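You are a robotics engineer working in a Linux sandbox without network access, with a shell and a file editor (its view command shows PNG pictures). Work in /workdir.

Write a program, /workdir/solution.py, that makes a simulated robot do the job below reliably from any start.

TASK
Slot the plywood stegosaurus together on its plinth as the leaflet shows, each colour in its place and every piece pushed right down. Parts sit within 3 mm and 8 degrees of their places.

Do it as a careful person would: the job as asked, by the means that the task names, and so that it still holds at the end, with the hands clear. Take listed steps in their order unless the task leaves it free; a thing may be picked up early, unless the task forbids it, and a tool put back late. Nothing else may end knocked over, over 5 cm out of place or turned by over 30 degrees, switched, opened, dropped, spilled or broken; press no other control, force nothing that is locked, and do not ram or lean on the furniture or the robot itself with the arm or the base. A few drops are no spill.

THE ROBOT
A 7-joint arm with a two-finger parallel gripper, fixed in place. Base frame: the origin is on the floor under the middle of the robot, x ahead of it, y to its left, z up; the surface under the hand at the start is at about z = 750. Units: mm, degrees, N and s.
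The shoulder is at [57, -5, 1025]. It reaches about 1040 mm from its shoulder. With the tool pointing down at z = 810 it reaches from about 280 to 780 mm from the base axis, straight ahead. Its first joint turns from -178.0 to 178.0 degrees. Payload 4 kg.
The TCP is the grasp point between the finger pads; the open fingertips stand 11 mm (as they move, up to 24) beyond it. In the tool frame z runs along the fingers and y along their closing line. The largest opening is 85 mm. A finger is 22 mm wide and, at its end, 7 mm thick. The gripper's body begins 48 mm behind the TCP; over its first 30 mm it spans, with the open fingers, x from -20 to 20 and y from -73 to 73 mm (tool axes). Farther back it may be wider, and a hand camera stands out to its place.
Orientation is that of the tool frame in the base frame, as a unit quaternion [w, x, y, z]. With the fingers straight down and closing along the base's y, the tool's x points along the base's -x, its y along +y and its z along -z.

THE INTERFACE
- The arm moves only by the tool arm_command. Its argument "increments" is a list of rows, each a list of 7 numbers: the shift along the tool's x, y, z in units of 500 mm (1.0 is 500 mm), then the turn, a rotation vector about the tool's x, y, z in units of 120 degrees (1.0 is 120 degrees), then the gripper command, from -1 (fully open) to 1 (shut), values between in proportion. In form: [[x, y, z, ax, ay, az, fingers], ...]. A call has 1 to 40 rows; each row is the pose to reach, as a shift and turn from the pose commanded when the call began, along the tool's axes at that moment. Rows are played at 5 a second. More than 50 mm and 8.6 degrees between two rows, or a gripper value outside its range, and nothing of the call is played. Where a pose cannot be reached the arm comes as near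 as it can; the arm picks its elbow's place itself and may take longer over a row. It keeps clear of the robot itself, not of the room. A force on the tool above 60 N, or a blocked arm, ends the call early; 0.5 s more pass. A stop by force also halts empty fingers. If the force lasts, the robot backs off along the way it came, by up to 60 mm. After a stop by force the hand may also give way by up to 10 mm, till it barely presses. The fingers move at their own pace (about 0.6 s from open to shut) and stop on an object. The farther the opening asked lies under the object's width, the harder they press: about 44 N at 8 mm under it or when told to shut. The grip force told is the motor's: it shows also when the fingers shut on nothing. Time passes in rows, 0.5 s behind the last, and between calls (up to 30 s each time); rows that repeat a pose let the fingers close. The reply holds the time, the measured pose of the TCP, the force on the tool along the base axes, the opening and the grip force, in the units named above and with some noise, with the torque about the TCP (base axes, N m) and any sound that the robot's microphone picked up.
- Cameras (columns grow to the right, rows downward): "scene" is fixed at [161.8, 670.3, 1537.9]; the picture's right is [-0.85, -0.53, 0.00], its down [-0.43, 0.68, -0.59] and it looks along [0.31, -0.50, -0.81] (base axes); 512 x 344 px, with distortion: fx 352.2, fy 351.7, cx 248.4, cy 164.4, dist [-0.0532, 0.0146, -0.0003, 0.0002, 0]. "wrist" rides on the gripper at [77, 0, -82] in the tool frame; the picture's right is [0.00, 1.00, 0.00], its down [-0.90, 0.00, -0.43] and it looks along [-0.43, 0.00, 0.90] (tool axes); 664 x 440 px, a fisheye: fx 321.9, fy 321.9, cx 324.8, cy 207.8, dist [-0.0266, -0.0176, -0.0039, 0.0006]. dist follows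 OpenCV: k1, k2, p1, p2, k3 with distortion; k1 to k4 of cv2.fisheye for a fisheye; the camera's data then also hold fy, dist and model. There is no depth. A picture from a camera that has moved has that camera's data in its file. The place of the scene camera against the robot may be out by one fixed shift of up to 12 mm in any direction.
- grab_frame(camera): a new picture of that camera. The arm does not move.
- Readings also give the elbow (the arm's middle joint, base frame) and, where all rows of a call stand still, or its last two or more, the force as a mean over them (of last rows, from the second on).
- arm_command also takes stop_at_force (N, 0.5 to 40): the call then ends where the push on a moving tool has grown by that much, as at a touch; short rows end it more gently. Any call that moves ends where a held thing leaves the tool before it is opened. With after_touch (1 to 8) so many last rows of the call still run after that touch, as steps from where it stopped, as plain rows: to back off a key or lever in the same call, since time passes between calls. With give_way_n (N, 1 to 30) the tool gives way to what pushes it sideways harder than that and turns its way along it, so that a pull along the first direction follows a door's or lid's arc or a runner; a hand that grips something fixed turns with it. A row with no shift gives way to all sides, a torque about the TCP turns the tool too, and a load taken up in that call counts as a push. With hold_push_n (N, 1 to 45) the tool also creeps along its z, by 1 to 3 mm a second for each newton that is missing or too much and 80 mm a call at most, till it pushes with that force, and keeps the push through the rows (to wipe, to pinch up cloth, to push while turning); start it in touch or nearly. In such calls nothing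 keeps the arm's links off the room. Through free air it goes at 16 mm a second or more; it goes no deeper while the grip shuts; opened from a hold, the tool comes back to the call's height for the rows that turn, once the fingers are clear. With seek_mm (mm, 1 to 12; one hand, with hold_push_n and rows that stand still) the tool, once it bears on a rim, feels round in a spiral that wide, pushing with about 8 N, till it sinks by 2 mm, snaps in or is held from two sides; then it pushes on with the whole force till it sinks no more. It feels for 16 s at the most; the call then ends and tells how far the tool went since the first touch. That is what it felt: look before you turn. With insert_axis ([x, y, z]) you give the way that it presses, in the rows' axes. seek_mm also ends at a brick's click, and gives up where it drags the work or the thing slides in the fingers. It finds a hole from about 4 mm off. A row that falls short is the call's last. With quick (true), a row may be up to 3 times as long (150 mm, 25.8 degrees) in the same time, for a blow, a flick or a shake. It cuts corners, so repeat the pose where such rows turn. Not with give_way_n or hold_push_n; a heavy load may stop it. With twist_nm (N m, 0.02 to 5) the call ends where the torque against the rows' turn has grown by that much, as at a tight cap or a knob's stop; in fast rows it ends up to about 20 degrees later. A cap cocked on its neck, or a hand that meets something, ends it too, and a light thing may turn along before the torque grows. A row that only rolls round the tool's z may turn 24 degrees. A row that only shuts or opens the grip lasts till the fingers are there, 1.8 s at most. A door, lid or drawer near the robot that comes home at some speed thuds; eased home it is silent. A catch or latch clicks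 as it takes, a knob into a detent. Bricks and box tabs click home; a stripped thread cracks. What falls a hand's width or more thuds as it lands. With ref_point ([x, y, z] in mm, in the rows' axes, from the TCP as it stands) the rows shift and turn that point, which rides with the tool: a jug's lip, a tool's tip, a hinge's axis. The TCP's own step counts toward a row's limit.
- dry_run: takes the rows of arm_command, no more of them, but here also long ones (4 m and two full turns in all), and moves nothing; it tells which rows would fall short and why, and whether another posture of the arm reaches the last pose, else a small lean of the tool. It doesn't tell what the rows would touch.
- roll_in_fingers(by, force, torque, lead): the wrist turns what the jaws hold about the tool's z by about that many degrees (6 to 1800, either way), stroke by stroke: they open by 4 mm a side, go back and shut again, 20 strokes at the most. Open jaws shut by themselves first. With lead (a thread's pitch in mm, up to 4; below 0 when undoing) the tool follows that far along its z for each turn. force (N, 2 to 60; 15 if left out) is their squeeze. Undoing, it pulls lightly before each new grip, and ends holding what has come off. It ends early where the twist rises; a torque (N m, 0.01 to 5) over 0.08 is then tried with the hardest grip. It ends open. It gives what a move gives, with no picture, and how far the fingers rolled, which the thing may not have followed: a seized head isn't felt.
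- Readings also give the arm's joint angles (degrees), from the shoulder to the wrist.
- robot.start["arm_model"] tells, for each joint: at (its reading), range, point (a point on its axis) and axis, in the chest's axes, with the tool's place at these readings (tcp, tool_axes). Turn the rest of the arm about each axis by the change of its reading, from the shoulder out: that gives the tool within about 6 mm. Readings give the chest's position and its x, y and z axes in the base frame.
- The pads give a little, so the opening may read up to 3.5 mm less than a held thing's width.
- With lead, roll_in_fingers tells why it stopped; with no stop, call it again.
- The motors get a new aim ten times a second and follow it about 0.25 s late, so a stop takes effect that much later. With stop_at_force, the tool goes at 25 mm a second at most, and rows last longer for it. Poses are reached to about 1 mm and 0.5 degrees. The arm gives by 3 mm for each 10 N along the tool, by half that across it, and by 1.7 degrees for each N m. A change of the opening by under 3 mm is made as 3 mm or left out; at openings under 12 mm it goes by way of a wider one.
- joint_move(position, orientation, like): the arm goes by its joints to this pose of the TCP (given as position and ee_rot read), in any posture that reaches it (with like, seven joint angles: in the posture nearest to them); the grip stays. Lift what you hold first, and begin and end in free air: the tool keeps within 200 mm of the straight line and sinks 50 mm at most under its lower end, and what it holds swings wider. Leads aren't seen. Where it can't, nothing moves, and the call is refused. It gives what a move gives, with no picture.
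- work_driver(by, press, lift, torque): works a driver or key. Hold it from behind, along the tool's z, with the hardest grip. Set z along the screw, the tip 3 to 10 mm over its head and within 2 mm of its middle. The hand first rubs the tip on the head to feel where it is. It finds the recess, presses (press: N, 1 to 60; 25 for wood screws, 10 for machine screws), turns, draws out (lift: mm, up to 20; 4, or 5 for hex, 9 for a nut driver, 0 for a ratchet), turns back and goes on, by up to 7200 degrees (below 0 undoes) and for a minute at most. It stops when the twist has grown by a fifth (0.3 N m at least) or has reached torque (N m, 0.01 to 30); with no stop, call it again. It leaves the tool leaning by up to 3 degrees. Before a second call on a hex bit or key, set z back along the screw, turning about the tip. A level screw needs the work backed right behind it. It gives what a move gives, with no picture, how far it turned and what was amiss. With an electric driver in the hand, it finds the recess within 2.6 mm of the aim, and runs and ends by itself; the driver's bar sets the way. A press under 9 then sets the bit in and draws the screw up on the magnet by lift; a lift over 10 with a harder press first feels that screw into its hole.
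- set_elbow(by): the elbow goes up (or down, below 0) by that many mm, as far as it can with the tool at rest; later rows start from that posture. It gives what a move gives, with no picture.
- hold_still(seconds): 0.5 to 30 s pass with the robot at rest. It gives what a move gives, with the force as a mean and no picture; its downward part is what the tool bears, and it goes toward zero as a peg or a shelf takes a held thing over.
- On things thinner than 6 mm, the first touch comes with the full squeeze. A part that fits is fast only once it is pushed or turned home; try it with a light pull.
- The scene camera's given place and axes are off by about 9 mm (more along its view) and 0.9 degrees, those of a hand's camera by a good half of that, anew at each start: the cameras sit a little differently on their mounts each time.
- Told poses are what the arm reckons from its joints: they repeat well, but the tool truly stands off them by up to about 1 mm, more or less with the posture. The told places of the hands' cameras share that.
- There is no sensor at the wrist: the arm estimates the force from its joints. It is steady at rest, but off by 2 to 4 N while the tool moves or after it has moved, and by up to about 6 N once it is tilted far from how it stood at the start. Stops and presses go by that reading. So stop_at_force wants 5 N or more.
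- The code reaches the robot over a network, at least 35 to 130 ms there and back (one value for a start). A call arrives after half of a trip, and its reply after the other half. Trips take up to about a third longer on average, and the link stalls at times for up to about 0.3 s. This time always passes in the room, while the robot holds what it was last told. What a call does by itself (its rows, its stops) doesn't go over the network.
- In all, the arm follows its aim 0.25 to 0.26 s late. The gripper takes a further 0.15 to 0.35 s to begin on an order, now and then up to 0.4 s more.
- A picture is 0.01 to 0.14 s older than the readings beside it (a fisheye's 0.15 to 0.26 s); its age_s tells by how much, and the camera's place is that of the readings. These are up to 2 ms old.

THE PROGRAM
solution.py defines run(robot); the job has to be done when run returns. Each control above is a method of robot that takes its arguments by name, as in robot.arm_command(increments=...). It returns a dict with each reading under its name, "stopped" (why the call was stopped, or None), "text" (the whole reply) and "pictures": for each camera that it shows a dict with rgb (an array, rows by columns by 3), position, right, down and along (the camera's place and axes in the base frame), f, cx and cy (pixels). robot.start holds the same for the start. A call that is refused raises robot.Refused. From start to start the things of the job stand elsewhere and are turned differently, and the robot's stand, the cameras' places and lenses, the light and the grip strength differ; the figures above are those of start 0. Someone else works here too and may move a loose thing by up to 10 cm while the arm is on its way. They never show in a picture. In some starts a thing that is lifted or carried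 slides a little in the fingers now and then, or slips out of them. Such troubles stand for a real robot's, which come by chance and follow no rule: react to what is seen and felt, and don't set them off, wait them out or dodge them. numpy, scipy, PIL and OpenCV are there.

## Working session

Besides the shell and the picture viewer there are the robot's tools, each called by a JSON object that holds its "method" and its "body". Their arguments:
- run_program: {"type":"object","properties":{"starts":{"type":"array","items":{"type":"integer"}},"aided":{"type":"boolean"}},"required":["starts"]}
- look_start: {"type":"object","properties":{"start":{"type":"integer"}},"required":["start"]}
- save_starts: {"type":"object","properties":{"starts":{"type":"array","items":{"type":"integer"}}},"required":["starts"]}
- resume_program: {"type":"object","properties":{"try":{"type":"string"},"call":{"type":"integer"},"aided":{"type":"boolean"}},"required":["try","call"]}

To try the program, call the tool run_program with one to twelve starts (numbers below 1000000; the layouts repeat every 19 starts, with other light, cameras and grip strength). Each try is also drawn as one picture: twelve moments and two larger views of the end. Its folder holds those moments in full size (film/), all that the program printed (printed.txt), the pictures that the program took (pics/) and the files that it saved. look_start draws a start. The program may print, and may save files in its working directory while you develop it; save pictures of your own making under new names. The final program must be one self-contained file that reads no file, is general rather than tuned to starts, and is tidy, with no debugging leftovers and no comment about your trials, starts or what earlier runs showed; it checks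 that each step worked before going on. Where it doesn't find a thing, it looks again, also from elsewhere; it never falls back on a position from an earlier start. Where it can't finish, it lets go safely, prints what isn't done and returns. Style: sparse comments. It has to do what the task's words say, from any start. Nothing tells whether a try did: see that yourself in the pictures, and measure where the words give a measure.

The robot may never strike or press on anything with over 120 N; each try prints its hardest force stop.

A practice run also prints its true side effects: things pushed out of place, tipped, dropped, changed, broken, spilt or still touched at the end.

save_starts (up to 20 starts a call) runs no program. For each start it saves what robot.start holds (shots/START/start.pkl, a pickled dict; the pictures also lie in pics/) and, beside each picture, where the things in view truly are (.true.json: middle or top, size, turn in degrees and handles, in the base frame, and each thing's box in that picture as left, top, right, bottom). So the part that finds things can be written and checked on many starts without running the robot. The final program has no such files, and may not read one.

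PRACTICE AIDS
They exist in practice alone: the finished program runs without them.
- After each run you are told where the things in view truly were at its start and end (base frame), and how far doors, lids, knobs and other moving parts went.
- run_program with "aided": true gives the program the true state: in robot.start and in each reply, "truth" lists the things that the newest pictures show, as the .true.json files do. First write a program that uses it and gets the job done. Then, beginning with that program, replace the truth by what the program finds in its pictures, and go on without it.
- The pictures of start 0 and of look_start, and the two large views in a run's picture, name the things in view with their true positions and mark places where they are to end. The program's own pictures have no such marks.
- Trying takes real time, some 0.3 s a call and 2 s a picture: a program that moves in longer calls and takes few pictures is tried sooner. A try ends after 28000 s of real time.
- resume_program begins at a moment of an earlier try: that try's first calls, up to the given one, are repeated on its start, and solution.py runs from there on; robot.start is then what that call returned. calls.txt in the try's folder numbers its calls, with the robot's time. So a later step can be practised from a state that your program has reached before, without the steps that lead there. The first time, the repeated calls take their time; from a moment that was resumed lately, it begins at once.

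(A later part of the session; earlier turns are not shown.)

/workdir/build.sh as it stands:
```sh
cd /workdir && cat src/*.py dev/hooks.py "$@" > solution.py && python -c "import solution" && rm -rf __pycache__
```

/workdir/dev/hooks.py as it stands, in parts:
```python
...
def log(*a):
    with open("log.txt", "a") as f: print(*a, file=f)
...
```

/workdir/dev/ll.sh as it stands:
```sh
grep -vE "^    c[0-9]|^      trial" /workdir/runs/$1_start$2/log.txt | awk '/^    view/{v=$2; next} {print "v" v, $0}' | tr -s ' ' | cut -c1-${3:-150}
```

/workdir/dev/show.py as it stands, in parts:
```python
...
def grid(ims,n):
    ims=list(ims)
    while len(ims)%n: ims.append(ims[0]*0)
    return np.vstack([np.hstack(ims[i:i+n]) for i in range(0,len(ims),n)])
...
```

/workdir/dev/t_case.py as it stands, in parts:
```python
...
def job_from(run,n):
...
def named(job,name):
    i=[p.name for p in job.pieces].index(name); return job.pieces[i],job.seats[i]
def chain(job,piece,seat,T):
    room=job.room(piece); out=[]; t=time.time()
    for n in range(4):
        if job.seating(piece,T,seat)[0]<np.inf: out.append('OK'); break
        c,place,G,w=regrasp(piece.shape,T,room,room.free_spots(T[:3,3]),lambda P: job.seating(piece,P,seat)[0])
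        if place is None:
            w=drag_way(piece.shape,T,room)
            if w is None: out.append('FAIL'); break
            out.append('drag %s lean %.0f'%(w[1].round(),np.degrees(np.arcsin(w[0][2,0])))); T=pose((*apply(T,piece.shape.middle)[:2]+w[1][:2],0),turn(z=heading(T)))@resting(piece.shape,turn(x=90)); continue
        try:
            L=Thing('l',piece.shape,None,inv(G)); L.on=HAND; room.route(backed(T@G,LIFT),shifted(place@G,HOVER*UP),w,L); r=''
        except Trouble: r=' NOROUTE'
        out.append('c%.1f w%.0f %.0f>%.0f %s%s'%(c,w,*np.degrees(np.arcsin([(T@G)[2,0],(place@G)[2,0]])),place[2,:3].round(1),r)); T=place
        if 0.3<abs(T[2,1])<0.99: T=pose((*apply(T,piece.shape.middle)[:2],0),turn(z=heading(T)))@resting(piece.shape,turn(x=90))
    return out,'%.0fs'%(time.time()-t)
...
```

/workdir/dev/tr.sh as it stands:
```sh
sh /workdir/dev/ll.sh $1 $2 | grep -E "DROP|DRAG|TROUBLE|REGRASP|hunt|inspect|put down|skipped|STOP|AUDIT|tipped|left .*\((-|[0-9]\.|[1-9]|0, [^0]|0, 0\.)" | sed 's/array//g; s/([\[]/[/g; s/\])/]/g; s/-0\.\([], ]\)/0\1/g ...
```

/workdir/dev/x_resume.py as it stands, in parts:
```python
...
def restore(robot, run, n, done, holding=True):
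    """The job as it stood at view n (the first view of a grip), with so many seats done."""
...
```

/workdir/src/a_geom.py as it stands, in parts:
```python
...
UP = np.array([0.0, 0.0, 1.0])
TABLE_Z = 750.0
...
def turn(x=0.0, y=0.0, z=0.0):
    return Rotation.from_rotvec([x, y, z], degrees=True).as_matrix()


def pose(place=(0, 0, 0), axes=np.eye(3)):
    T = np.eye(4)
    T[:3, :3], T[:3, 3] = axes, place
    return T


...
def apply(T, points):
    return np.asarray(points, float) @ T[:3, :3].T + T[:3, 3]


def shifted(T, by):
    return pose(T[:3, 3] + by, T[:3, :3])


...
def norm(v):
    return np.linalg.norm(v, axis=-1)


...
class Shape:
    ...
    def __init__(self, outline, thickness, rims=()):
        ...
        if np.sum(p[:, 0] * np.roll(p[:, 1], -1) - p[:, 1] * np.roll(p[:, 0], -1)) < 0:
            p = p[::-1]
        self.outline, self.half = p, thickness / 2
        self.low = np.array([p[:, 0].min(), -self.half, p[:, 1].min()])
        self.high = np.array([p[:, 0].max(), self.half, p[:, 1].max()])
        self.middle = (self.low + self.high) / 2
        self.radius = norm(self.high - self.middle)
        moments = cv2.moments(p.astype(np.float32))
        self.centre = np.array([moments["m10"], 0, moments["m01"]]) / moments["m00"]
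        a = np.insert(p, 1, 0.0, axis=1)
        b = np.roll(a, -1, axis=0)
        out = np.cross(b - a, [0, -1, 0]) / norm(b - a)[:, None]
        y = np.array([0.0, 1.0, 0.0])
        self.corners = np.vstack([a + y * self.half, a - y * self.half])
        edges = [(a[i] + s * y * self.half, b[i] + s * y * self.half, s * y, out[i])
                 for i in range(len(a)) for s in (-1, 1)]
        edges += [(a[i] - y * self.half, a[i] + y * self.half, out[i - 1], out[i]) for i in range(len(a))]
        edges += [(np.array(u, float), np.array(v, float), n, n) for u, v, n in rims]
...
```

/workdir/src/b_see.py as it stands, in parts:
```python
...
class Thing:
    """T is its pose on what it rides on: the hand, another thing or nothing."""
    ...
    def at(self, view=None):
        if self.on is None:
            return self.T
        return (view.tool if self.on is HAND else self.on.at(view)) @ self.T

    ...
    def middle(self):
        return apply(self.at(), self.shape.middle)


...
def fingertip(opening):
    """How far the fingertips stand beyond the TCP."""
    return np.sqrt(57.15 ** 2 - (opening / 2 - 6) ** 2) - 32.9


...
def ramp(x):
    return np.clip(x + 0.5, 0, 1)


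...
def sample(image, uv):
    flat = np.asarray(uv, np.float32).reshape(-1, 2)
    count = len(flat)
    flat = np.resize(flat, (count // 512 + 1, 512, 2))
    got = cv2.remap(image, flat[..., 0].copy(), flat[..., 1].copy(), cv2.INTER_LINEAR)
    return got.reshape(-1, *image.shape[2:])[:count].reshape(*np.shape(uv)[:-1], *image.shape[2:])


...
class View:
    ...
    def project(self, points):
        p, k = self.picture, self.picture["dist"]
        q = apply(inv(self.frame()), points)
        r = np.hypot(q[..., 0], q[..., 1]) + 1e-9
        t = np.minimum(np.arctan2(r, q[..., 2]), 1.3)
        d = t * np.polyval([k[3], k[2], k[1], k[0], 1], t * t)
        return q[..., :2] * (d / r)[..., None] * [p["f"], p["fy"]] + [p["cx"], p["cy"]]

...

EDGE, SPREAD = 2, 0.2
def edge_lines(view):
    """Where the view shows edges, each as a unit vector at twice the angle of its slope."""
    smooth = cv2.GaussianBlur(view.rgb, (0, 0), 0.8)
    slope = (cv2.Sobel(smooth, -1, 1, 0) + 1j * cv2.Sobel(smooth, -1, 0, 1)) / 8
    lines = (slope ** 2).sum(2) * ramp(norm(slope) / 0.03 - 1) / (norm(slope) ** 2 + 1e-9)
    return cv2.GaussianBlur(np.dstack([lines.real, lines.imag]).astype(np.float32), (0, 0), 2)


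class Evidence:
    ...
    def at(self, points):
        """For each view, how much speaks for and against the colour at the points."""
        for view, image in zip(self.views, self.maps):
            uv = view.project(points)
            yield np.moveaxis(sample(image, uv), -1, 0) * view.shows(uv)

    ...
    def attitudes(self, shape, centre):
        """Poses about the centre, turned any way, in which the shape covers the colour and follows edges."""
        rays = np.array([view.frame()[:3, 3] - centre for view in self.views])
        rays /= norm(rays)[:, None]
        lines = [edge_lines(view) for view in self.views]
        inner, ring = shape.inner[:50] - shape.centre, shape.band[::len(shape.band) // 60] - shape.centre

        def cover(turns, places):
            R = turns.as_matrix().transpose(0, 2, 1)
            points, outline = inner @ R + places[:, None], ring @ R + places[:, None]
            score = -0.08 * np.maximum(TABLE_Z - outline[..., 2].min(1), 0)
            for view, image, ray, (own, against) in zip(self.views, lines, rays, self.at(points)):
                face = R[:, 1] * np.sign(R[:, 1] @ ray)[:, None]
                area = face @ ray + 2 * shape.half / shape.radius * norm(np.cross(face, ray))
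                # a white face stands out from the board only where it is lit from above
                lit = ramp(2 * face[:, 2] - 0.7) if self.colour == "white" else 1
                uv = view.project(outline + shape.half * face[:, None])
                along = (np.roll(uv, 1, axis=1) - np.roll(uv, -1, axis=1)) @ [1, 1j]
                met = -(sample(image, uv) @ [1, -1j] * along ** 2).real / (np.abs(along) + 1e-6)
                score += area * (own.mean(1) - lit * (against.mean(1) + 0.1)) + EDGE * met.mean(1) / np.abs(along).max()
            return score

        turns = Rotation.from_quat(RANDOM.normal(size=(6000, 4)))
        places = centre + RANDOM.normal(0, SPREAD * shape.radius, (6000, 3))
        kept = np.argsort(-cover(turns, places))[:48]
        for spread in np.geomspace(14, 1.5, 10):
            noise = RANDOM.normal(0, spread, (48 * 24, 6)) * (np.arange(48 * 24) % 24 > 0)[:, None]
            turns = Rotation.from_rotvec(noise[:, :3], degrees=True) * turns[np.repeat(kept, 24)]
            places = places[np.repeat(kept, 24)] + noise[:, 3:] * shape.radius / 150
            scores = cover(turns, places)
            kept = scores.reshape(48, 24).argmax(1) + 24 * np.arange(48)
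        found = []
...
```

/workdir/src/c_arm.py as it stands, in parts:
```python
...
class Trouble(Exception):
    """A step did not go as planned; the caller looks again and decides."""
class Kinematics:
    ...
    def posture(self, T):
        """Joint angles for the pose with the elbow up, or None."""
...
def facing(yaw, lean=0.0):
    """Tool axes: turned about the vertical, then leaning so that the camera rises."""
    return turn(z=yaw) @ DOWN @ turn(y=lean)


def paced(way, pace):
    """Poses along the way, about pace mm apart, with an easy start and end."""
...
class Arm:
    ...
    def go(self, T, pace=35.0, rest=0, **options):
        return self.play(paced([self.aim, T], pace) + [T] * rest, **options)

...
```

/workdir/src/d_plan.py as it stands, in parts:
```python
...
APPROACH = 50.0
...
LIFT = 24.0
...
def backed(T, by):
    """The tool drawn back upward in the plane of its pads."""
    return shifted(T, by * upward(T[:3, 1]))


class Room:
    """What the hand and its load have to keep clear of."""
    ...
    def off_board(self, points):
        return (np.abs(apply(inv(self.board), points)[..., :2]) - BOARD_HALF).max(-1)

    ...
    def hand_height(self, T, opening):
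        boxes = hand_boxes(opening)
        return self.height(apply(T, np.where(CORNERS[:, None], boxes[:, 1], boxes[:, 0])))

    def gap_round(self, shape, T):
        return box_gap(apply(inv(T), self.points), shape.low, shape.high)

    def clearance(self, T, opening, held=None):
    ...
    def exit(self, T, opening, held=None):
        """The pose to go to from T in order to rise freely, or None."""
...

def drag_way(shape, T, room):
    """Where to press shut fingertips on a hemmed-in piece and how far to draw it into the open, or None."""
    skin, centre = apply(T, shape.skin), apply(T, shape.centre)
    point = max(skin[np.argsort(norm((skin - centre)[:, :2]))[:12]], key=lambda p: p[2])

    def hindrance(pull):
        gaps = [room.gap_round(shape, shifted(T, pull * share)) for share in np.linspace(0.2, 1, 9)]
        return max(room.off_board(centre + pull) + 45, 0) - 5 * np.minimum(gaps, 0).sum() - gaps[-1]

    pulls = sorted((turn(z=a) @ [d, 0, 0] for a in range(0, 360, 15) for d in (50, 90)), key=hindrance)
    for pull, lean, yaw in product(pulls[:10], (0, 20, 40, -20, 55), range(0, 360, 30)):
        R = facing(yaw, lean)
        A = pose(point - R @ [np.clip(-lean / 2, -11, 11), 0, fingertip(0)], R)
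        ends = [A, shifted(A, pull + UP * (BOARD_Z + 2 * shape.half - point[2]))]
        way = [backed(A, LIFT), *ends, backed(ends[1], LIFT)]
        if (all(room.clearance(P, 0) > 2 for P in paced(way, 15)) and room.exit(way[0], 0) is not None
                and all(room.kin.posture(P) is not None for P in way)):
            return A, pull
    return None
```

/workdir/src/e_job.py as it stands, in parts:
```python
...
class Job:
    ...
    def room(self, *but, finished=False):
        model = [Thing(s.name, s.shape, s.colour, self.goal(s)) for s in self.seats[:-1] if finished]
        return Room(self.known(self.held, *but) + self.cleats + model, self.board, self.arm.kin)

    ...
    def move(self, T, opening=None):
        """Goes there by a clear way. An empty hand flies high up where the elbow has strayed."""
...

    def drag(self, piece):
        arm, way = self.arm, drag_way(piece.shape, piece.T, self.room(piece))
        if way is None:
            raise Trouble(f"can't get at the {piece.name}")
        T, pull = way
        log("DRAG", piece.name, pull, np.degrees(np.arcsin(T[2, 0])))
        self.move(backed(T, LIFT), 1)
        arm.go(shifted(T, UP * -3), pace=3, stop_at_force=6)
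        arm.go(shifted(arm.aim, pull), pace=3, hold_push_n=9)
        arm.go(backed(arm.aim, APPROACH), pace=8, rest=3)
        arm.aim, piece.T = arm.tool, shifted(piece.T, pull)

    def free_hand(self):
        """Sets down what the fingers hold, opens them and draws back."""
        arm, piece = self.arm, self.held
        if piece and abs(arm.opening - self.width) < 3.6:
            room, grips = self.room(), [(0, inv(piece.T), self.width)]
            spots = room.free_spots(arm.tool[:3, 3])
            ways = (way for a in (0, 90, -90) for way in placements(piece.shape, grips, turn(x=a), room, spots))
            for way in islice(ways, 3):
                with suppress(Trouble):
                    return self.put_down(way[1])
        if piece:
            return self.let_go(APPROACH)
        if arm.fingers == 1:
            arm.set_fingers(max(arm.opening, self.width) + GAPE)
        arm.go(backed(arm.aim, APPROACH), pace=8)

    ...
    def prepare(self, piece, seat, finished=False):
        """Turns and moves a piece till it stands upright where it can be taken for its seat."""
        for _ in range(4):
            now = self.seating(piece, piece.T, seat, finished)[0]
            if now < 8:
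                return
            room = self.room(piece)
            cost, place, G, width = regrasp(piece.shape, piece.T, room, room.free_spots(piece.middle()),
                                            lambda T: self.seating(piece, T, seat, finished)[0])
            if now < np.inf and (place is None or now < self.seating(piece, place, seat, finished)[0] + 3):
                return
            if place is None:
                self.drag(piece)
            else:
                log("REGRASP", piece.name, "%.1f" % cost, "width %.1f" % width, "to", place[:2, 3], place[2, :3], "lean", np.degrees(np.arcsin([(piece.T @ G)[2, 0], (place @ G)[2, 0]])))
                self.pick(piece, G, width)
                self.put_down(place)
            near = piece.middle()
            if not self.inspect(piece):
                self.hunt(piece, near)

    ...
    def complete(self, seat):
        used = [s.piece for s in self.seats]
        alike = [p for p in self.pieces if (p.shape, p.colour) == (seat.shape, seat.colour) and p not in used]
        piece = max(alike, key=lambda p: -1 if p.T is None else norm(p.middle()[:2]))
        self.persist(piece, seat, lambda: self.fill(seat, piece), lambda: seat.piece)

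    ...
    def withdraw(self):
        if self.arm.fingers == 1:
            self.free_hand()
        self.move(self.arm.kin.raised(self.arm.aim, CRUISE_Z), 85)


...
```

```bash
cd /workdir; python - <<'E'
s=open('src/b_see.py').read()
old=s[s.index("        inner, ring = shape.inner[:50]"):s.index("            return score\n")]
new='''        every = len(shape.band) // 60
        local, out = np.vstack([shape.inner[:40], shape.band[::every]]) - shape.centre, shape.band_out[::every]
        areas = np.r_[np.full(40, 1 / 40), np.full(len(out), every * shape.half / shape.area)]

        def cover(turns, places):
            R = turns.as_matrix().transpose(0, 2, 1)
            points = local @ R + places[:, None]
            score = -0.08 * np.maximum(TABLE_Z - points[..., 2].min(1), 0)
            for view, image, ray, (own, against) in zip(self.views, lines, rays, self.at(points)):
                face = R[:, 1:2] * np.sign(R[:, 1:2] @ ray)[:, None]
                normals = np.hstack([np.repeat(face, 40, axis=1), out @ R])
                # white stands out from the board only where it is lit from above
                lit = ramp(2 * normals[..., 2] - 0.7) if self.colour == "white" else 1
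                score += np.maximum(normals @ ray, 0) * (0.3 * own + lit * (0.7 * own - against - 0.1)) @ areas
                uv = view.project(points[:, 40:] + shape.half * face)
                along = (np.roll(uv, 1, axis=1) - np.roll(uv, -1, axis=1)) @ [1, 1j]
                met = -(sample(image, uv) @ [1, -1j] * along ** 2).real / (np.abs(along) + 1e-6)
                score += EDGE * met.mean(1) / np.abs(along).max()
'''
s=s.replace(old,new)
open('src/b_see.py','w').write(s)
s=open('src/a_geom.py').read()
s=s.replace('''        self.centre = np.array([moments["m10"], 0, moments["m01"]]) / moments["m00"]
''','''        self.area = moments["m00"]
        self.centre = np.array([moments["m10"], 0, moments["m01"]]) / self.area
''')
open('src/a_geom.py','w').write(s)
E
python -m dev.t_tmp
```

```text
[495.   1. 796.] 1 0.2 ['0.80', '0.80', '0.81', '0.80', '0.80', '0.80']
[495.   1. 796.] 2 0.2 ['0.80', '0.80', '0.42', '0.81', '0.80', '0.81']
[495.   1. 796.] 3 0.2 ['0.80', '0.81', '0.80', '0.80', '0.80', '0.81']
[495.   1. 796.] 1.5 0.3 ['0.81', '0.81', '0.80', '0.80', '0.81', '0.80']
[522.  10. 785.] 1 0.2 ['0.80', '0.80', '0.80', '0.81', '0.81', '0.80']
[522.  10. 785.] 2 0.2 ['0.46', '0.80', '0.80', '0.80', '0.52', '0.80']
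[522.  10. 785.] 3 0.2 ['0.80', '0.81', '0.80', '0.45', '0.80', '0.43']
[522.  10. 785.] 1.5 0.3 ['0.80', '0.80', '0.80', '0.80', '0.81', '0.80']
[495.   1. 796.] 1 0.2 ['0.80', '0.80', '0.80', '0.80', '0.81', '0.82']
[495.   1. 796.] 2 0.2 ['0.46', '0.81', '0.80', '0.81', '0.80', '0.81']
[495.   1. 796.] 3 0.2 ['0.80', '0.81', '0.81', '0.80', '0.80', '0.81']
[495.   1. 796.] 1.5 0.3 ['0.80', '0.81', '0.80', '0.80', '0.80', '0.81']
[464.69 127.59 772.41] 1 0.2 ['0.90', '0.91', '0.91', '0.91', '0.91', '0.91']
[464.69 127.59 772.41] 2 0.2 ['0.91', '0.90', '0.90', '0.91', '0.91', '0.91']
[464.69 127.59 772.41] 3 0.2 ['0.90', '0.91', '0.91', '0.91', '0.91', '0.90']
[464.69 127.59 772.41] 1.5 0.3 ['0.90', '0.90', '0.91', '0.91', '0.91', '0.91']
```

```bash
cd /workdir; sed -i 's/^EDGE, SPREAD = 2, 0.2$//; s/score += EDGE \* met/score += met/; s/SPREAD \* shape.radius/0.2 * shape.radius/' src/b_see.py; python - <<'E'
s=open('/workdir/src/b_see.py').read()
s=s.replace("\n\n\n\ndef edge_lines","\n\n\ndef edge_lines")
open('/workdir/src/b_see.py','w').write(s)
E
timeout 500 python -m dev.t_lodged "[(1,.2)]" | awk '{split($(NF-1),a,"/"); if (a[1]<0.8||a[2]>1) print; n++} END{print n}'
grep -nE "view (53|54) |REGR|TROUBLE" runs/025_start146/log.txt | head -8; grep -nE "view (85|86|89) |DROP tail" -A0 runs/026_start146/log.txt; sh dev/tr.sh 025 146 | head -12
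```

```text
55
134:TROUBLE front legs dropped for practice
369:TROUBLE purple rib dropped for practice
417:    view 53 c254 cpu 28.9
437:TROUBLE purple rib can't get hold of the purple rib
443:    view 54 c260 cpu 39.1
510:TROUBLE purple rib can't get hold of the purple rib
583:TROUBLE purple rib can't get hold of the purple rib
656:TROUBLE purple rib can't get hold of the purple rib
627:    view 85 c420 cpu 32.3
--
633:DROP tail 1 7 [522.7   9.7 879.5]
--
641:    view 86 c431 cpu 32.5
--
656:    view 89 c446 cpu 32.9
v9 inspect head ([591.84, 309.9 , 771.55], [0, 0, 1.])
v11 DROP back legs 13 16 [570.5 185.6 893.6]
v11 TROUBLE front legs dropped for practice
v19 left -0.1 (0, -0.4) [-0.9 0.5 3.4]
v46 DROP purple rib 7 11 [555. 18. 935.5]
v46 TROUBLE purple rib dropped for practice
v50 hunt purple rib 200 ([527.07, 46.41, 772.7 ], [-0.49, 0.87, -0.08])
v53 inspect purple rib ([527.27, 46.42, 772.14], [-0.49, 0.87, -0.07])
v53 TROUBLE purple rib can't get hold of the purple rib
v57 hunt purple rib 200 ([527.41, 46.43, 772.43], [-0.49, 0.87, -0.06])
v60 inspect purple rib ([527.25, 46.25, 772.36], [-0.49, 0.87, -0.07])
v60 TROUBLE purple rib can't get hold of the purple rib
```

```bash
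cd /workdir; cat > dev/x_case.py <<'E'


def run(robot):
    job = restore(robot, "025_start146", 53, 6)
    job.complete(job.seats[6])
    job.withdraw()
E
sh build.sh dev/x_resume.py dev/x_case.py
```

```text
(no output)
```

{"method": "resume_program", "body": {"try": "025_start146", "call": 254, "aided": true}}

```text
start 146: the program ran to its end; ended at 1133 s after 277 calls; force stops 0; side effects: none; picture: runs/027_start146/film.png
truly, at the start (base frame, mm): leg piece middle [530.0, 335.0, 795.0], turned 0.0 degrees; leg piece middle [530.0, 390.0, 795.0], turned 0.0 degrees; dinosaur body middle [675.0, 142.0, 785.0], turned -90.0 degrees; rib piece middle [530.0, -100.0, 787.0], turned 0.0 degrees; rib piece middle [630.0, -45.0, 791.0], turned 0.0 degrees; rib piece middle [530.0, -155.0, 791.0], turned 0.0 degrees; rib piece middle [530.0, -45.0, 787.0], turned 0.0 degrees; back plate middle [530.0, 445.0, 780.0], turned 0.0 degrees; back plate middle [630.0, 360.0, 785.0], turned -90.0 degrees; back plate middle [630.0, -120.0, 785.0], turned -90.0 degrees; back plate middle [630.0, 440.0, 780.0], turned -90.0 degrees; dinosaur head middle [592.0, 310.0, 772.0], turned -179.0 degrees; tail piece middle [525.0, 10.0, 786.0], turned 0.0 degrees; dinosaur plinth middle [570.0, 145.0, 768.0], turned -90.0 degrees; dinosaur board middle [530.0, 145.0, 760.0], turned -90.0 degrees
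truly, at the end (base frame, mm): leg piece middle [571.0, 105.0, 801.0], turned 0.0 degrees; leg piece middle [571.0, 185.0, 801.0], turned 0.0 degrees; dinosaur body middle [571.0, 132.0, 835.0], turned -90.0 degrees; rib piece middle [570.0, 205.0, 855.0], turned 1.0 degrees; rib piece middle [571.0, 165.0, 859.0], turned 0.0 degrees; rib piece middle [571.0, 125.0, 859.0], turned 1.0 degrees; rib piece middle [571.0, 85.0, 855.0], turned -180.0 degrees; back plate middle [530.0, 445.0, 780.0], turned 0.0 degrees; back plate middle [630.0, 360.0, 785.0], turned -90.0 degrees; back plate middle [630.0, -120.0, 785.0], turned -90.0 degrees; back plate middle [630.0, 440.0, 780.0], turned -90.0 degrees; dinosaur head middle [591.0, 310.0, 772.0], turned -179.0 degrees; tail piece middle [525.0, 10.0, 786.0], turned 0.0 degrees; dinosaur plinth middle [570.0, 146.0, 768.0], turned -90.0 degrees; dinosaur board middle [530.0, 145.0, 760.0], turned -90.0 degrees; dinosaur leaflet middle [848.0, 128.0, 883.0], turned -81.0 degrees
purple rib: can't get hold of the purple rib
purple rib: nothing in the fingers
```

```bash
cd /workdir; sh dev/ll.sh 027 146 | cut -c1-140; grep -A9 "^DRAG" runs/027_start146/log.txt | cut -c1-200
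```

```text
v DRAG purple rib [-90. 0. 0.] 19.999999999999996
v3 inspect purple rib (array([524.96, 45.34, 771.8 ]), array([-0.46, 0.88, -0.07]))
v3 DRAG purple rib [-90. 0. 0.] 19.999999999999996
v6 inspect purple rib (array([522.95, 45.16, 771.66]), array([-0.42, 0.89, -0.18]))
v6 DRAG purple rib [-86.93 23.29 0. ] 19.999999999999996
v9 inspect purple rib (array([518.05, 46.77, 771.36]), array([-0.43, 0.89, -0.17]))
v9 DRAG purple rib [-86.93 23.29 0. ] 0.0
v12 inspect purple rib (array([515.99, 47.22, 771.29]), array([ 0.43, -0.89, -0.16]))
v12 TROUBLE purple rib can't get hold of the purple rib
v16 hunt purple rib 200 (array([516.22, 47.56, 771.69]), array([ 0.43, -0.88, -0.18]))
v19 inspect purple rib (array([516.31, 47.53, 771.59]), array([ 0.43, -0.89, -0.18]))
v19 DRAG purple rib [-86.93 23.29 0. ] 0.0
v22 inspect purple rib (array([514.07, 47.34, 771.4 ]), array([-0.42, 0.89, -0.16]))
v22 REGRASP purple rib 19.8 width 60.2 to [433. 200.56] [-0.42 0.89 -0.16] lean [-26.89 -26.89]
v23 pick purple rib [-1.21 -0.46 -0.56 -0.14 0.11 -0.24] agree 0.95
v23 TROUBLE purple rib nothing in the fingers
v27 hunt purple rib 200 (array([515.45, 46.27, 771.75]), array([-0.37, 0.9 , -0.23]))
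v30 inspect purple rib (array([515.72, 46.07, 771.63]), array([-0.38, 0.9 , -0.22]))
v30 REGRASP purple rib 11.4 width 60.2 to [405.43 282.8 ] [0. 1. 0.] lean [-0. 18.86]
v31 pick purple rib [-0.5 0.25 0.49 -0.39 0.08 -0.5 ] agree 0.90
v32 grip [ 0.65 0.02 0.24 -0.06 -0.19 -0.02]
v32 put down [0.42 0.03 0.5 0.04 0.17 0.02] [-0.4 -0.8 -0.6]
v35 inspect purple rib (array([405.93, 255.18, 761.77]), array([-0., 1., -0.]))
v35 REGRASP purple rib 11.2 width 46.0 to [405.47 309.8 ] [0. 0. 1.] lean [-28. 62.1]
v36 pick purple rib [-0.29 0.03 0.7 -0.04 -0.08 0.01] agree 0.96
v37 grip [-0.12 -0.56 0.09 0.12 0.14 0.08]
v37 put down [ 0.83 0.07 -0.14 -0.03 0.33 0.14] [-1.3 -1.9 4. ]
v40 inspect purple rib (array([405.69, 309.38, 786.6 ]), array([-0., 0., 1.]))
v40 SEAT purple rib cost 0.4 lean 0
v41 pick purple rib [ 0.16 -0.24 -0.03 -0.02 0.05 0.38] agree 0.96
v42 grip [-0.13 -0.22 0.02 0.11 -0.1 -0.01]
v43 sight slid 0.0 side 0.23 mate [ 0.36 -0.91 -0.02 0.36 0.05 0.26] 0.96
v44 sight slid -0.5 side 0.21 mate [ 0.41 -0.92 0.38 0.41 -0. 0.26] 0.94
v45 sight slid -0.5 side -0.06 mate [ 0.09 -0.91 0.08 0.49 0.03 0.46] 0.92
v45 left -0.7 (0, 0) [-1.1 -0.3 1.6]
v46 sits purple rib 0.94 [-0.33 -0.15 -0.24 -0.08 -0.07 0.05]
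DRAG purple rib [-90.   0.   0.] 19.999999999999996
    c1 [534.2 -70.4 842.5] [1.2 1.4 1.6] 0.0 459.3 [-41.9  36.1] 
    c2 [ 535.   -69.5 1019.9] [ 0.7  0.  -0.1] 0.0 461.4 [-49.   34.5] 
    c3 [ 532.    49.3 1019.7] [ 0.1  1.1 -0.7] 0.0 464.8 [-0.3 -9.8] 
    c4 [532.3  49.1 887.5] [0.2 0.3 0.5] 0.0 466.8 [  1.4 -13.2] 
    c5 [531.4  49.2 826.9] [ 0.4 -1.2 -0.8] 0.0 468.0 [  3.2 -14.5] 
    c6 [531.6  49.3 827.2] [ 0.5 -1.1 -0.8] 0.0 469.3 [  3.2 -14.5] 
    c7 [532.5  49.5 806.5] [-1.3  0.8  0.7] 0.0 471.9 [  3.8 -14.7] ["stopped in row 10: the force on the tool changed by as much as was asked; the commanded pose now lies on the row's line, as far al
    c8 [464.6  49.8 785.3] [11.2 -0.4 15.3] 0.0 478.8 [  7.9 -15.3] 
    c9 [455.   49.2 825.7] [ 0.5  2.6 -1.7] 0.0 481.6 [  6.9 -14.9] 
--
DRAG purple rib [-90.   0.   0.] 19.999999999999996
    c23 [393.7  73.  855.8] [ 0.2  1.9 -0.1] 0.0 524.0 [-35.  113.9] 
    c24 [ 393.5   72.6 1020.1] [ 0.6  2.4 -3.1] 0.0 526.1 [-43.3 129.5] 
    c25 [ 526.8   48.4 1020.2] [ 0.7  2.6 -1.4] 0.0 534.0 [ -3.7 -10.1] 
    c26 [526.5  48.1 871.1] [-0.4 -1.3  0.2] 0.0 535.9 [  1.3 -12.1] 
    c27 [526.5  48.9 826.7] [0.8 1.  0.1] 0.0 537.2 [  2.6 -13. ] 
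    c28 [526.4  48.7 826.6] [0.8 1.  0.1] 0.0 538.4 [  2.6 -13. ] 
    c29 [526.7  48.4 805.3] [-1.9 -1.3  1.1] 0.0 541.1 [  3.1 -13.1] ["stopped in row 10: the force on the tool changed by as much as was asked; the commanded pose now lies on the row's line, as far a
    c30 [461.6  49.7 785.3] [14.9  0.1 15.9] 0.0 548.0 [  7.3 -13.7] 
    c31 [450.1  48.1 823.7] [-1.1  0.9 -0.1] 0.0 550.8 [  6.6 -13.4] 
--
DRAG purple rib [-86.93  23.29   0.  ] 19.999999999999996
    c45 [391.4  71.7 855.4] [-0.3  0.5 -1.3] 0.0 594.9 [-33.9 114.9] 
    c46 [ 391.6   71.3 1020.2] [ 1.5  1.8 -1.4] 0.0 597.0 [-41.8 130.3] 
    c47 [ 527.3   48.4 1019.7] [-0.5  1.3  0.2] 0.0 604.9 [-2.  -9.9] 
    c48 [527.   48.1 871.8] [-0.5  0.7  1.4] 0.0 606.8 [  0.2 -14. ] 
    c49 [526.7  48.5 827. ] [-0.1 -1.7 -0.6] 0.0 608.1 [  2.1 -15.2] 
    c50 [526.8  48.3 827.2] [ 0.  -1.6 -0.6] 0.0 609.3 [  2.1 -15.2] 
    c51 [526.8  47.9 805.2] [-1.  -1.   1.3] 0.0 612.3 [  3.  -15.4] ["stopped in row 11: the force on the tool changed by as much as was asked; the commanded pose now lies on the row's line, as far a
    c52 [460.8  70.4 785.1] [12.4 -6.5 14.3] 0.0 619.3 [ 10.7 -18.3] 
    c53 [452.4  71.6 825.9] [-0.7  1.1 -0.9] 0.0 622.1 [ 10.1 -17.7] 
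--
DRAG purple rib [-86.93  23.29   0.  ] 0.0
    c67 [483.   41.9 855.4] [0.8 0.  0. ] 0.0 671.2 [38.4 -9.5] 
    c68 [ 482.5   42.1 1020.3] [ 0.   0.5 -0.9] 0.0 673.3 [ 45.5 -19.9] 
    c69 [ 521.4   49.8 1020.3] [-0.7 -0.3 -1.6] 0.0 680.9 [   3.1 -155. ] 
    c70 [520.7  49.8 825. ] [ 0.7  0.5 -1.5] 0.0 683.0 [   2.6 -154.1] 
    c71 [520.8  49.8 824.9] [ 0.7  0.5 -1.4] 0.0 684.3 [   2.5 -154.1] 
    c72 [521.8  49.5 806.8] [ 0.7 -0.6  2.3] 0.0 686.7 [   1.3 -154.9] ["stopped in row 9: the force on the tool changed by as much as was asked; the commanded pose now lies on the row's line, as far 
    c73 [441.5  72.  782.9] [ 8.5 -2.6  6.8] 0.0 693.6 [   2.7 -158. ] 
    c74 [434.2  73.  826.8] [-0.9  0.8 -0.9] 0.0 696.5 [   6.6 -155.5] 
    c75 [418.1  43.4 827.6] [ 0.5  2.4 -0.3] 0.0 698.6 [  -1.1 -128. ] 
--
DRAG purple rib [-86.93  23.29   0.  ] 0.0
    c119 [523.3 -68.3 841.7] [1.5 0.1 1.3] 0.0 794.8 [-45.5  33.1] 
    c120 [ 524.   -68.5 1019.8] [ 0.4 -0.8 -0.7] 0.0 796.9 [-53.7  32.5] 
    c121 [ 519.8   50.  1020.4] [ 0.8  0.4 -2.5] 0.0 807.1 [   1.6 -155.4] 
    c122 [518.8  49.6 839.6] [-0.8  0.6  0.5] 0.0 809.3 [   1.5 -154.8] 
    c123 [519.4  49.9 824.5] [0.5 1.7 3.1] 0.0 810.3 [   1.7 -154.6] 
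    c124 [519.5  49.9 824.8] [0.4 1.7 3.2] 0.0 811.6 [   1.7 -154.6] 
    c125 [518.9  50.3 806.8] [ 0.1 -2.   0.4] 0.0 814.1 [   1.9 -154.3] ["stopped in row 9: the force on the tool changed by as much as was asked; the commanded pose now lies on the row's line, as far
    c126 [439.7  72.5 782.8] [ 9.5 -2.9  8.9] 0.0 820.9 [   3.3 -157.3] 
    c127 [433.3  73.5 827.1] [-1.1 -0.3 -2.3] 0.0 823.8 [   7.4 -154.8] 
```

```bash
cd /workdir; python - <<'E'
s=open('src/d_plan.py').read()
s=s.replace("""        return max(room.off_board(centre + pull) + 45, 0) - 5 * np.minimum(gaps, 0).sum() - gaps[-1]
""","""        downhill = max(T[2, 1] * T[:3, 1] @ pull / norm(pull), 0)
        return max(room.off_board(centre + pull) + 45, 0) + 150 * downhill - 5 * np.minimum(gaps, 0).sum() - gaps[-1]
""")
open('src/d_plan.py','w').write(s)
E
cat > dev/t_tmp.py <<'E'
from dev.t_case import *
for run,n,name in (('025_start146',53,'purple rib'),('013_start9',46,'yellow rib'),('013_start13',152,'head')):
    job,v=job_from(run,n); piece,seat=named(job,name); w=drag_way(piece.shape,piece.T,job.room(piece))
    print(run,piece.middle(),piece.T[:3,1]*np.sign(piece.T[2,1]),w and (w[1],w[0][:3,3],w[0][:3,2]))
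E
python -m dev.t_tmp; grep -E "view 4[4-7] |DROP" runs/013_start9/log.txt;  sh dev/ll.sh 013 9 | grep -E "^v(3|4)[0-9] " | cut -c1-120 | tail -8
cat > dev/x_case.py <<'E'


def run(robot):
    job = restore(robot, "013_start9", 46, 3)
    job.complete(job.seats[3])
    job.withdraw()
E
sh build.sh dev/x_resume.py dev/x_case.py
```

```text
025_start146 [527.27  46.42 772.14] [-0.05 -0.49  0.87] (array([-90.,   0.,   0.]), array([532.08,  49.4 , 803.37]), array([ 0.34, -0.  , -0.94]))
013_start9 [620.32 100.45 761.61] [0. 0. 1.] (array([43.3, 25. ,  0. ]), array([616.89,  98.18, 788.55]), array([ 0.,  0., -1.]))
013_start13 [575.2  354.17 768.63] [0.74 0.67 0.  ] (array([ 25. , -43.3,   0. ]), array([575.07, 357.93, 808.25]), array([ 0.,  0., -1.]))
DROP yellow rib 9 16 [578.2 148.7 938.8]
    view 44 c215 cpu 20.5
    view 45 c220 cpu 20.6
    view 46 c225 cpu 20.7
    view 47 c230 cpu 26.4
v48 TROUBLE yellow rib no clear way
v48 look skipped stopped on the way: out of reach
v48 look skipped stopped on the way: out of reach
v48 look skipped stopped on the way: out of reach
v48 look skipped stopped on the way: out of reach
v48 look skipped stopped on the way: out of reach
v48 look skipped stopped on the way: out of reach
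v48 look skipped stopped on the way: out of reach
```

{"method": "resume_program", "body": {"try": "013_start9", "call": 225, "aided": true}}

```text
start 9: the program crashed; ended at 1393 s after 464 calls; force stops 0; side effects: none; picture: runs/028_start9/film.png
truly, at the start (base frame, mm): leg piece middle [530.0, 435.0, 795.0], turned 0.0 degrees; leg piece middle [530.0, 490.0, 795.0], turned 0.0 degrees; dinosaur body middle [675.0, 242.0, 785.0], turned -90.0 degrees; rib piece middle [530.0, 0.0, 787.0], turned 0.0 degrees; rib piece middle [630.0, 55.0, 791.0], turned 0.0 degrees; rib piece middle [530.0, -55.0, 791.0], turned 0.0 degrees; rib piece middle [530.0, 55.0, 787.0], turned 0.0 degrees; back plate middle [530.0, 545.0, 780.0], turned 0.0 degrees; back plate middle [630.0, 460.0, 785.0], turned -90.0 degrees; back plate middle [630.0, -20.0, 785.0], turned -90.0 degrees; back plate middle [630.0, 540.0, 780.0], turned -90.0 degrees; dinosaur head middle [475.0, 151.0, 772.0], turned 85.0 degrees; tail piece middle [525.0, 110.0, 786.0], turned 0.0 degrees; dinosaur plinth middle [570.0, 245.0, 768.0], turned -90.0 degrees; dinosaur board middle [530.0, 245.0, 760.0], turned -90.0 degrees; dinosaur leaflet middle [849.0, 257.0, 883.0], turned -98.0 degrees
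truly, at the end (base frame, mm): leg piece middle [571.0, 204.0, 801.0], turned 0.0 degrees; leg piece middle [571.0, 285.0, 801.0], turned 0.0 degrees; dinosaur body middle [571.0, 231.0, 835.0], turned -90.0 degrees; rib piece middle [598.0, 128.0, 762.0], turned 92.0 degrees; rib piece middle [630.0, 52.0, 791.0], turned 0.0 degrees; rib piece middle [530.0, -55.0, 791.0], turned 0.0 degrees; rib piece middle [530.0, 55.0, 787.0], turned 0.0 degrees; back plate middle [530.0, 545.0, 780.0], turned 0.0 degrees; back plate middle [630.0, 460.0, 785.0], turned -90.0 degrees; back plate middle [630.0, -20.0, 785.0], turned -90.0 degrees; back plate middle [630.0, 540.0, 780.0], turned -90.0 degrees; dinosaur head middle [475.0, 151.0, 772.0], turned 85.0 degrees; tail piece middle [525.0, 110.0, 786.0], turned 0.0 degrees; dinosaur board middle [530.0, 245.0, 760.0], turned -90.0 degrees; dinosaur plinth middle [571.0, 244.0, 768.0], turned -90.0 degrees; dinosaur leaflet middle [849.0, 257.0, 883.0], turned -98.0 degrees
yellow rib: can't get hold of the yellow rib
yellow rib: can't get hold of the yellow rib
yellow rib: can't get at the yellow rib
yellow rib: can't get at the yellow rib
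yellow rib: can't get at the yellow rib
yellow rib: can't get at the yellow rib
Traceback (most recent call last):
  File "solution.py", line 1650, in run
    job.complete(job.seats[3])
    ~~~~~~~~~~~~^^^^^^^^^^^^^^
  File "solution.py", line 1554, in complete
    self.persist(piece, seat, lambda: self.fill(seat, piece), lambda: seat.piece)
    ~~~~~~~~~~~~^^^^^^^^^^^^^^^^^^^^^^^^^^^^^^^^^^^^^^^^^^^^^^^^^^^^^^^^^^^^^^^^^
  File "solution.py", line 1548, in persist
    raise Trouble(f"gave up on the {seat.name}")
<run_path>.Trouble: gave up on the yellow rib
```

```bash
cd /workdir; sh dev/ll.sh 028 9 | cut -c1-120 | head -24; grep -A9 "^DRAG" runs/028_start9/log.txt | cut -c1-70 | grep -A2 stopped | head -9
```

```text
v DRAG yellow rib [43.3 25. 0. ] 0.0
v3 inspect yellow rib (array([612.19, 106.35, 761.73]), array([ 0., 1., -0.]))
v3 DRAG yellow rib [48.3 12.94 0. ] 0.0
v6 inspect yellow rib (array([605.21, 114.68, 761.72]), array([ 0., 1., -0.]))
v6 DRAG yellow rib [50. 0. 0.] 0.0
v9 inspect yellow rib (array([599.99, 125.45, 761.71]), array([-0., 1., -0.]))
v9 DRAG yellow rib [ 48.3 -12.94 0. ] 0.0
v12 inspect yellow rib (array([598.64, 126.36, 761.69]), array([-0. , 1. , -0.01]))
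v12 TROUBLE yellow rib can't get hold of the yellow rib
v16 hunt yellow rib 200 (array([598.36, 126.73, 761.63]), array([-0., 1., -0.]))
v19 inspect yellow rib (array([598.35, 126.69, 761.53]), array([ 0., 1., -0.]))
v19 DRAG yellow rib [ 35.36 -35.36 0. ] -19.999999999999996
v22 inspect yellow rib (array([594.56, 126.95, 761.76]), array([-0., 1., -0.]))
v22 DRAG yellow rib [ 43.3 -25. 0. ] -19.999999999999996
v25 inspect yellow rib (array([594.43, 127.75, 761.91]), array([-0., 1., -0.]))
v25 DRAG yellow rib [ 43.3 -25. 0. ] -19.999999999999996
v28 inspect yellow rib (array([594.12, 128.77, 761.85]), array([ 0., 1., -0.]))
v28 DRAG yellow rib [ 43.3 -25. 0. ] -19.999999999999996
v31 inspect yellow rib (array([597.8 , 127.69, 761.92]), array([ 0., 1., -0.]))
v31 TROUBLE yellow rib can't get hold of the yellow rib
v35 hunt yellow rib 200 (array([597.97, 127.9 , 761.7 ]), array([-0., 1., -0.]))
v38 inspect yellow rib (array([597.86, 127.67, 761.62]), array([-0., 1., -0.]))
v38 TROUBLE yellow rib can't get at the yellow rib
v42 hunt yellow rib 200 (array([597.88, 127.8 , 761.61]), array([ 0., 1., -0.]))
```

```bash
cd /workdir; grep -A12 "^DRAG" runs/028_start9/log.txt | grep -E "DRAG|^    c" | cut -c1-110 | head -24; python - <<'E'
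from dev.lib import *
ims=[]
for run,n in (('013_start9',44),('013_start9',46),('028_start9',1),('028_start9',3),('028_start9',6),('028_start9',12)):
    v=V(run,n); uv=v.project(np.array([612.,106,762])).astype(int); x0,y0=np.clip(uv-105,0,[664-210,440-210])
    im=cv2.resize(bgr(v)[y0:y0+210,x0:x0+210],None,fx=2,fy=2,interpolation=cv2.INTER_CUBIC)
    a,b,c=((v.project(np.array(p,float))-[x0,y0])*2 for p in ([617,98,765],[660,123,765],[617,98,765]))
    cv2.arrowedLine(im,tuple(a.astype(int)),tuple(b.astype(int)),(255,0,255),1); ims.append(im)
cv2.imwrite('v/a.png',grid(ims,3))
E
```

```text
DRAG yellow rib [43.3 25.   0. ] 0.0
    c1 [484.   82.3 859.3] [ 3.3 -2.1  1.4] 0.0 369.1 [ 27.4 -79.5] 
    c2 [ 483.9   82.8 1019.8] [ 0.4 -2.   1. ] 0.0 371.1 [ 36.2 -82.9] 
    c3 [ 617.2   97.8 1020.4] [ 0.9 -1.8 -0.4] 0.0 375.5 [ 0.3 -9.6] 
    c4 [617.   98.1 812.8] [3.  0.3 0.5] 0.0 377.7 [ 0.1 -9.6] 
    c5 [617.2  98.1 813.1] [3.  0.4 0.6] 0.0 378.8 [ 0.1 -9.6] 
    c6 [617.8  98.2 788.3] [ 1.5 -1.4  4.4] 0.0 381.4 [ 0.2 -9.5] 
    c7 [660.1 123.1 782.5] [1.2 0.2 0.8] 0.0 385.5 [  0.6 -11.2] 
    c8 [660.4 122.9 832.5] [ 1.8  0.2 -0.6] 0.0 388.3 [  0.6 -11.2] 
    c9 [660.6 122.9 892.8] [ 2.5 -0.4 -0.1] 0.0 389.6 [  0.7 -11.2] 
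    c10 [512.   71.2 892.6] [ 3.5 -0.9  0.2] 0.0 393.3 [-38.5  83.8] 
    c11 [512.3  71.2 890.2] [ 3.4 -0.4  0.4] 0.0 394.3 [-38.3  83.7] 
    c12 [512.3  71.2 890.3] [ 3.4 -0.3  0.3] 84.7 396.2 [-38.3  83.7] 
DRAG yellow rib [48.3  12.94  0.  ] 0.0
    c23 [678.7 -10.5 859.5] [ 2.6 -0.4  0.6] 0.0 418.6 [-5.9 47.5] 
    c24 [678.9 -10.3 872.3] [ 1.6 -1.9  2.8] 0.0 419.6 [-5.8 46.8] 
    c25 [608.2 105.1 873.3] [ 3.3 -0.6  0.9] 0.0 421.9 [11.7 -3.8] 
    c26 [607.7 105.1 812.6] [2.2 0.1 1.7] 0.0 423.1 [10.8 -3.1] 
    c27 [607.9 105.4 813.3] [2.2 0.  1.7] 0.0 424.2 [10.8 -3.1] 
    c28 [608.6 105.3 788.4] [2.5 0.1 5.6] 0.0 426.8 [10.3 -2.8] 
    c29 [656.6 117.9 782.9] [ 2.  -0.4  0.6] 0.0 430.9 [10.4 -4.2] 
    c30 [656.8 118.  833.1] [0.6 0.7 0.9] 0.0 433.6 [10.8 -4.8] 
    c31 [656.9 118.3 893.3] [ 2.4 -0.9  0.4] 0.0 435.0 [11.1 -5.6] 
    c32 [508.4  65.9 893.2] [ 4.3  1.3 -0.2] 0.0 438.7 [-28.6  95.2] 
```

View /workdir/v/a.png

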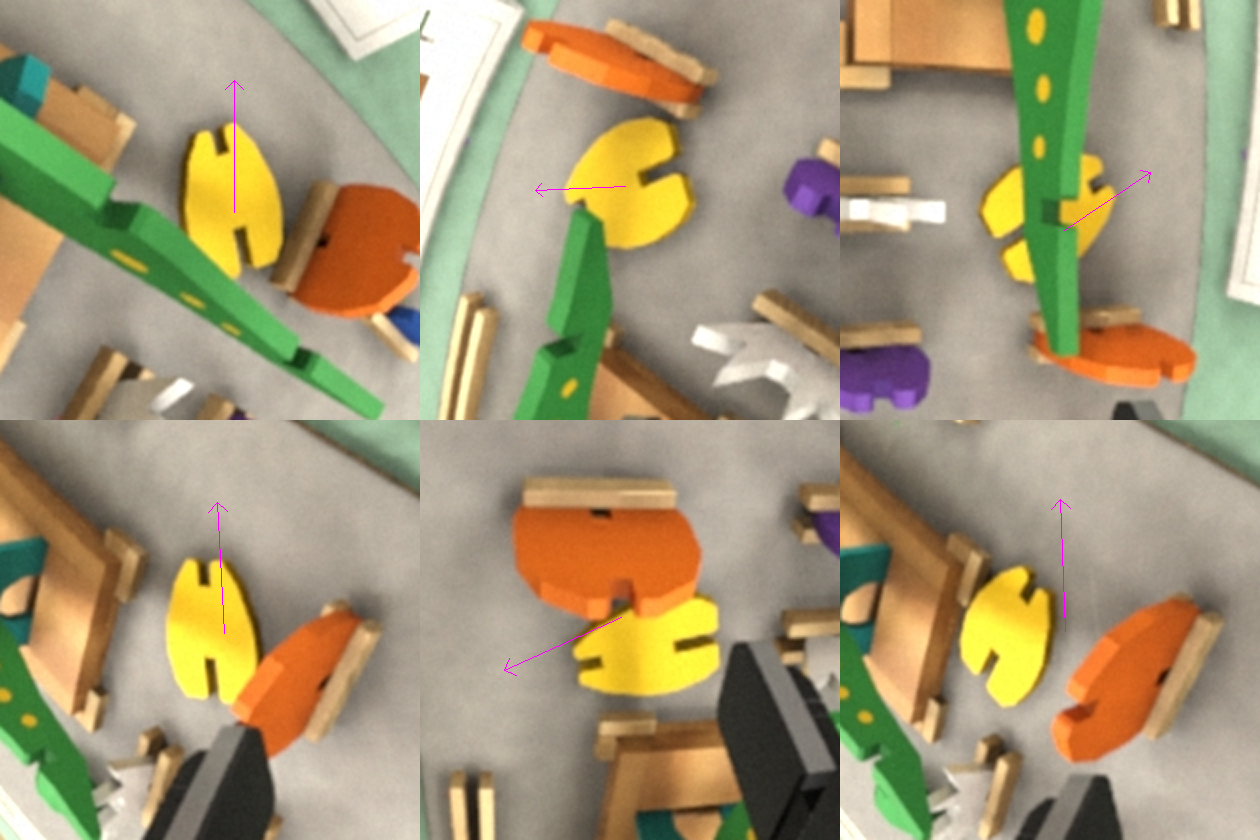

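```bash
cd /workdir; python - <<'E'
s=open('src/d_plan.py').read()
s=s[:s.index("def drag_way")]+'''def push_way(piece, room):
    """The poses between which shut fingertips push a hemmed-in piece into the open, or None."""
    centre, crowded = apply(piece.T, piece.shape.centre), Room(room.things + [piece], room.board, room.kin)
    skin = apply(piece.T, piece.shape.skin) - centre

    def hindrance(choice):
        push = turn(z=choice[0]) @ [choice[1], 0, 0]
        gaps = [room.gap_round(piece.shape, shifted(piece.T, push * share)) for share in np.linspace(0.2, 1, 9)]
        return max(room.off_board(centre + push) + 45, 0) - 5 * np.minimum(gaps, 0).sum() - gaps[-1]

    for course, far in sorted(product(range(0, 360, 15), (50, 90)), key=hindrance)[:24]:
        ahead, lane = turn(z=course)[:, 0], skin @ turn(z=course)
        behind = centre + ahead * lane[np.abs(lane[:, 1]) < 12, 0].min()
        for lean, yaw in product((0, 20, 40, -20, 55), (90, 270, 0, 180, 45, 135, 225, 315)):
            R = facing(course + yaw, lean)
            A = pose(behind - ahead * (11 + 4 * (yaw % 180 != 90)) - R[:, 2] * fingertip(0), R)
            A = shifted(A, UP * (1.5 - room.hand_height(A, 0)))
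            B = shifted(A, ahead * far)
            if (min(crowded.clearance(backed(A, up), 0) for up in (0, 8, 16, LIFT)) > 1.2
                    and min(room.clearance(T, 0) for T in paced([A, B, backed(B, LIFT)], 12)) > 1.2
                    and all(room.kin.posture(T) is not None for T in (A, B))
                    and crowded.exit(backed(A, LIFT), 0) is not None):
                return A, B
    return None
'''
open('src/d_plan.py','w').write(s)
s=open('src/e_job.py').read()
old=s[s.index("    def drag(self"):s.index("    def free_hand")]
s=s.replace(old,'''    def push(self, piece):
        arm, way = self.arm, push_way(piece, self.room(piece))
        if way is None:
            raise Trouble(f"can't get at the {piece.name}")
        log("PUSH", piece.name, way[0][:3, 3], way[1][:3, 3], way[0][:3, 2])
        self.move(backed(way[0], LIFT), 1)
        if arm.go(way[0], pace=4, rest=2, stop_at_force=8):
            arm.go(way[1], pace=4, stop_at_force=10)
        piece.T = shifted(piece.T, (arm.aim - way[0])[:3, 3] * [1, 1, 0])
        arm.go(backed(arm.aim, APPROACH), pace=8)

''').replace("self.drag(piece)","self.push(piece)")
open('src/e_job.py','w').write(s)
s=open('dev/t_case.py').read()
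s=s.replace("w=drag_way(piece.shape,T,room)","w=push_way(Thing('p',piece.shape,None,T),room); w=w and (w[0],(w[1]-w[0])[:3,3])")
open('dev/t_case.py','w').write(s)
E
sed -i 's/DRAG/PUSH/' dev/tr.sh
cat > dev/t_tmp.py <<'E'
from dev.t_case import *
for run,n,name in (('025_start146',53,'purple rib'),('013_start9',46,'yellow rib'),('028_start9',38,'yellow rib'),('013_start13',152,'head'),('013_start11',92,'front blue plate')):
    job,v=job_from(run,n); piece,seat=named(job,name); t=time.time(); w=push_way(piece,job.room(piece))
    print(run,piece.middle(),w and (w[0][:3,3],(w[1]-w[0])[:3,3],w[0][:3,2]),'%.0fs'%(time.time()-t), chain(job,piece,seat,piece.T))
E
python -m dev.t_tmp;  sh build.sh dev/x_resume.py dev/x_case.py
```

```text
025_start146 [527.27  46.42 772.14] None 43s (['FAIL'], '60s')
013_start9 [620.32 100.45 761.61] (array([662.38, 110.89, 784.43]), array([-48.3 , -12.94,   0.  ]), array([ 0.,  0., -1.])) 8s (['drag [-48. -13.   0.] lean 0', 'FAIL'], '62s')
028_start9 [597.86 127.67 761.62] None 34s (['FAIL'], '40s')
013_start13 [575.2  354.17 768.63] (array([563.84, 393.55, 784.43]), array([ 12.94, -48.3 ,   0.  ]), array([ 0.,  0., -1.])) 3s (['drag [ 13. -48.   0.] lean 0', 'c3.1 w54 0>0 [0. 1. 0.]', 'c7.9 w53 -28>62 [0. 0. 1.]', 'OK'], '11s')
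013_start11 [611.87 254.91 774.89] None 38s (['FAIL'], '44s')
```

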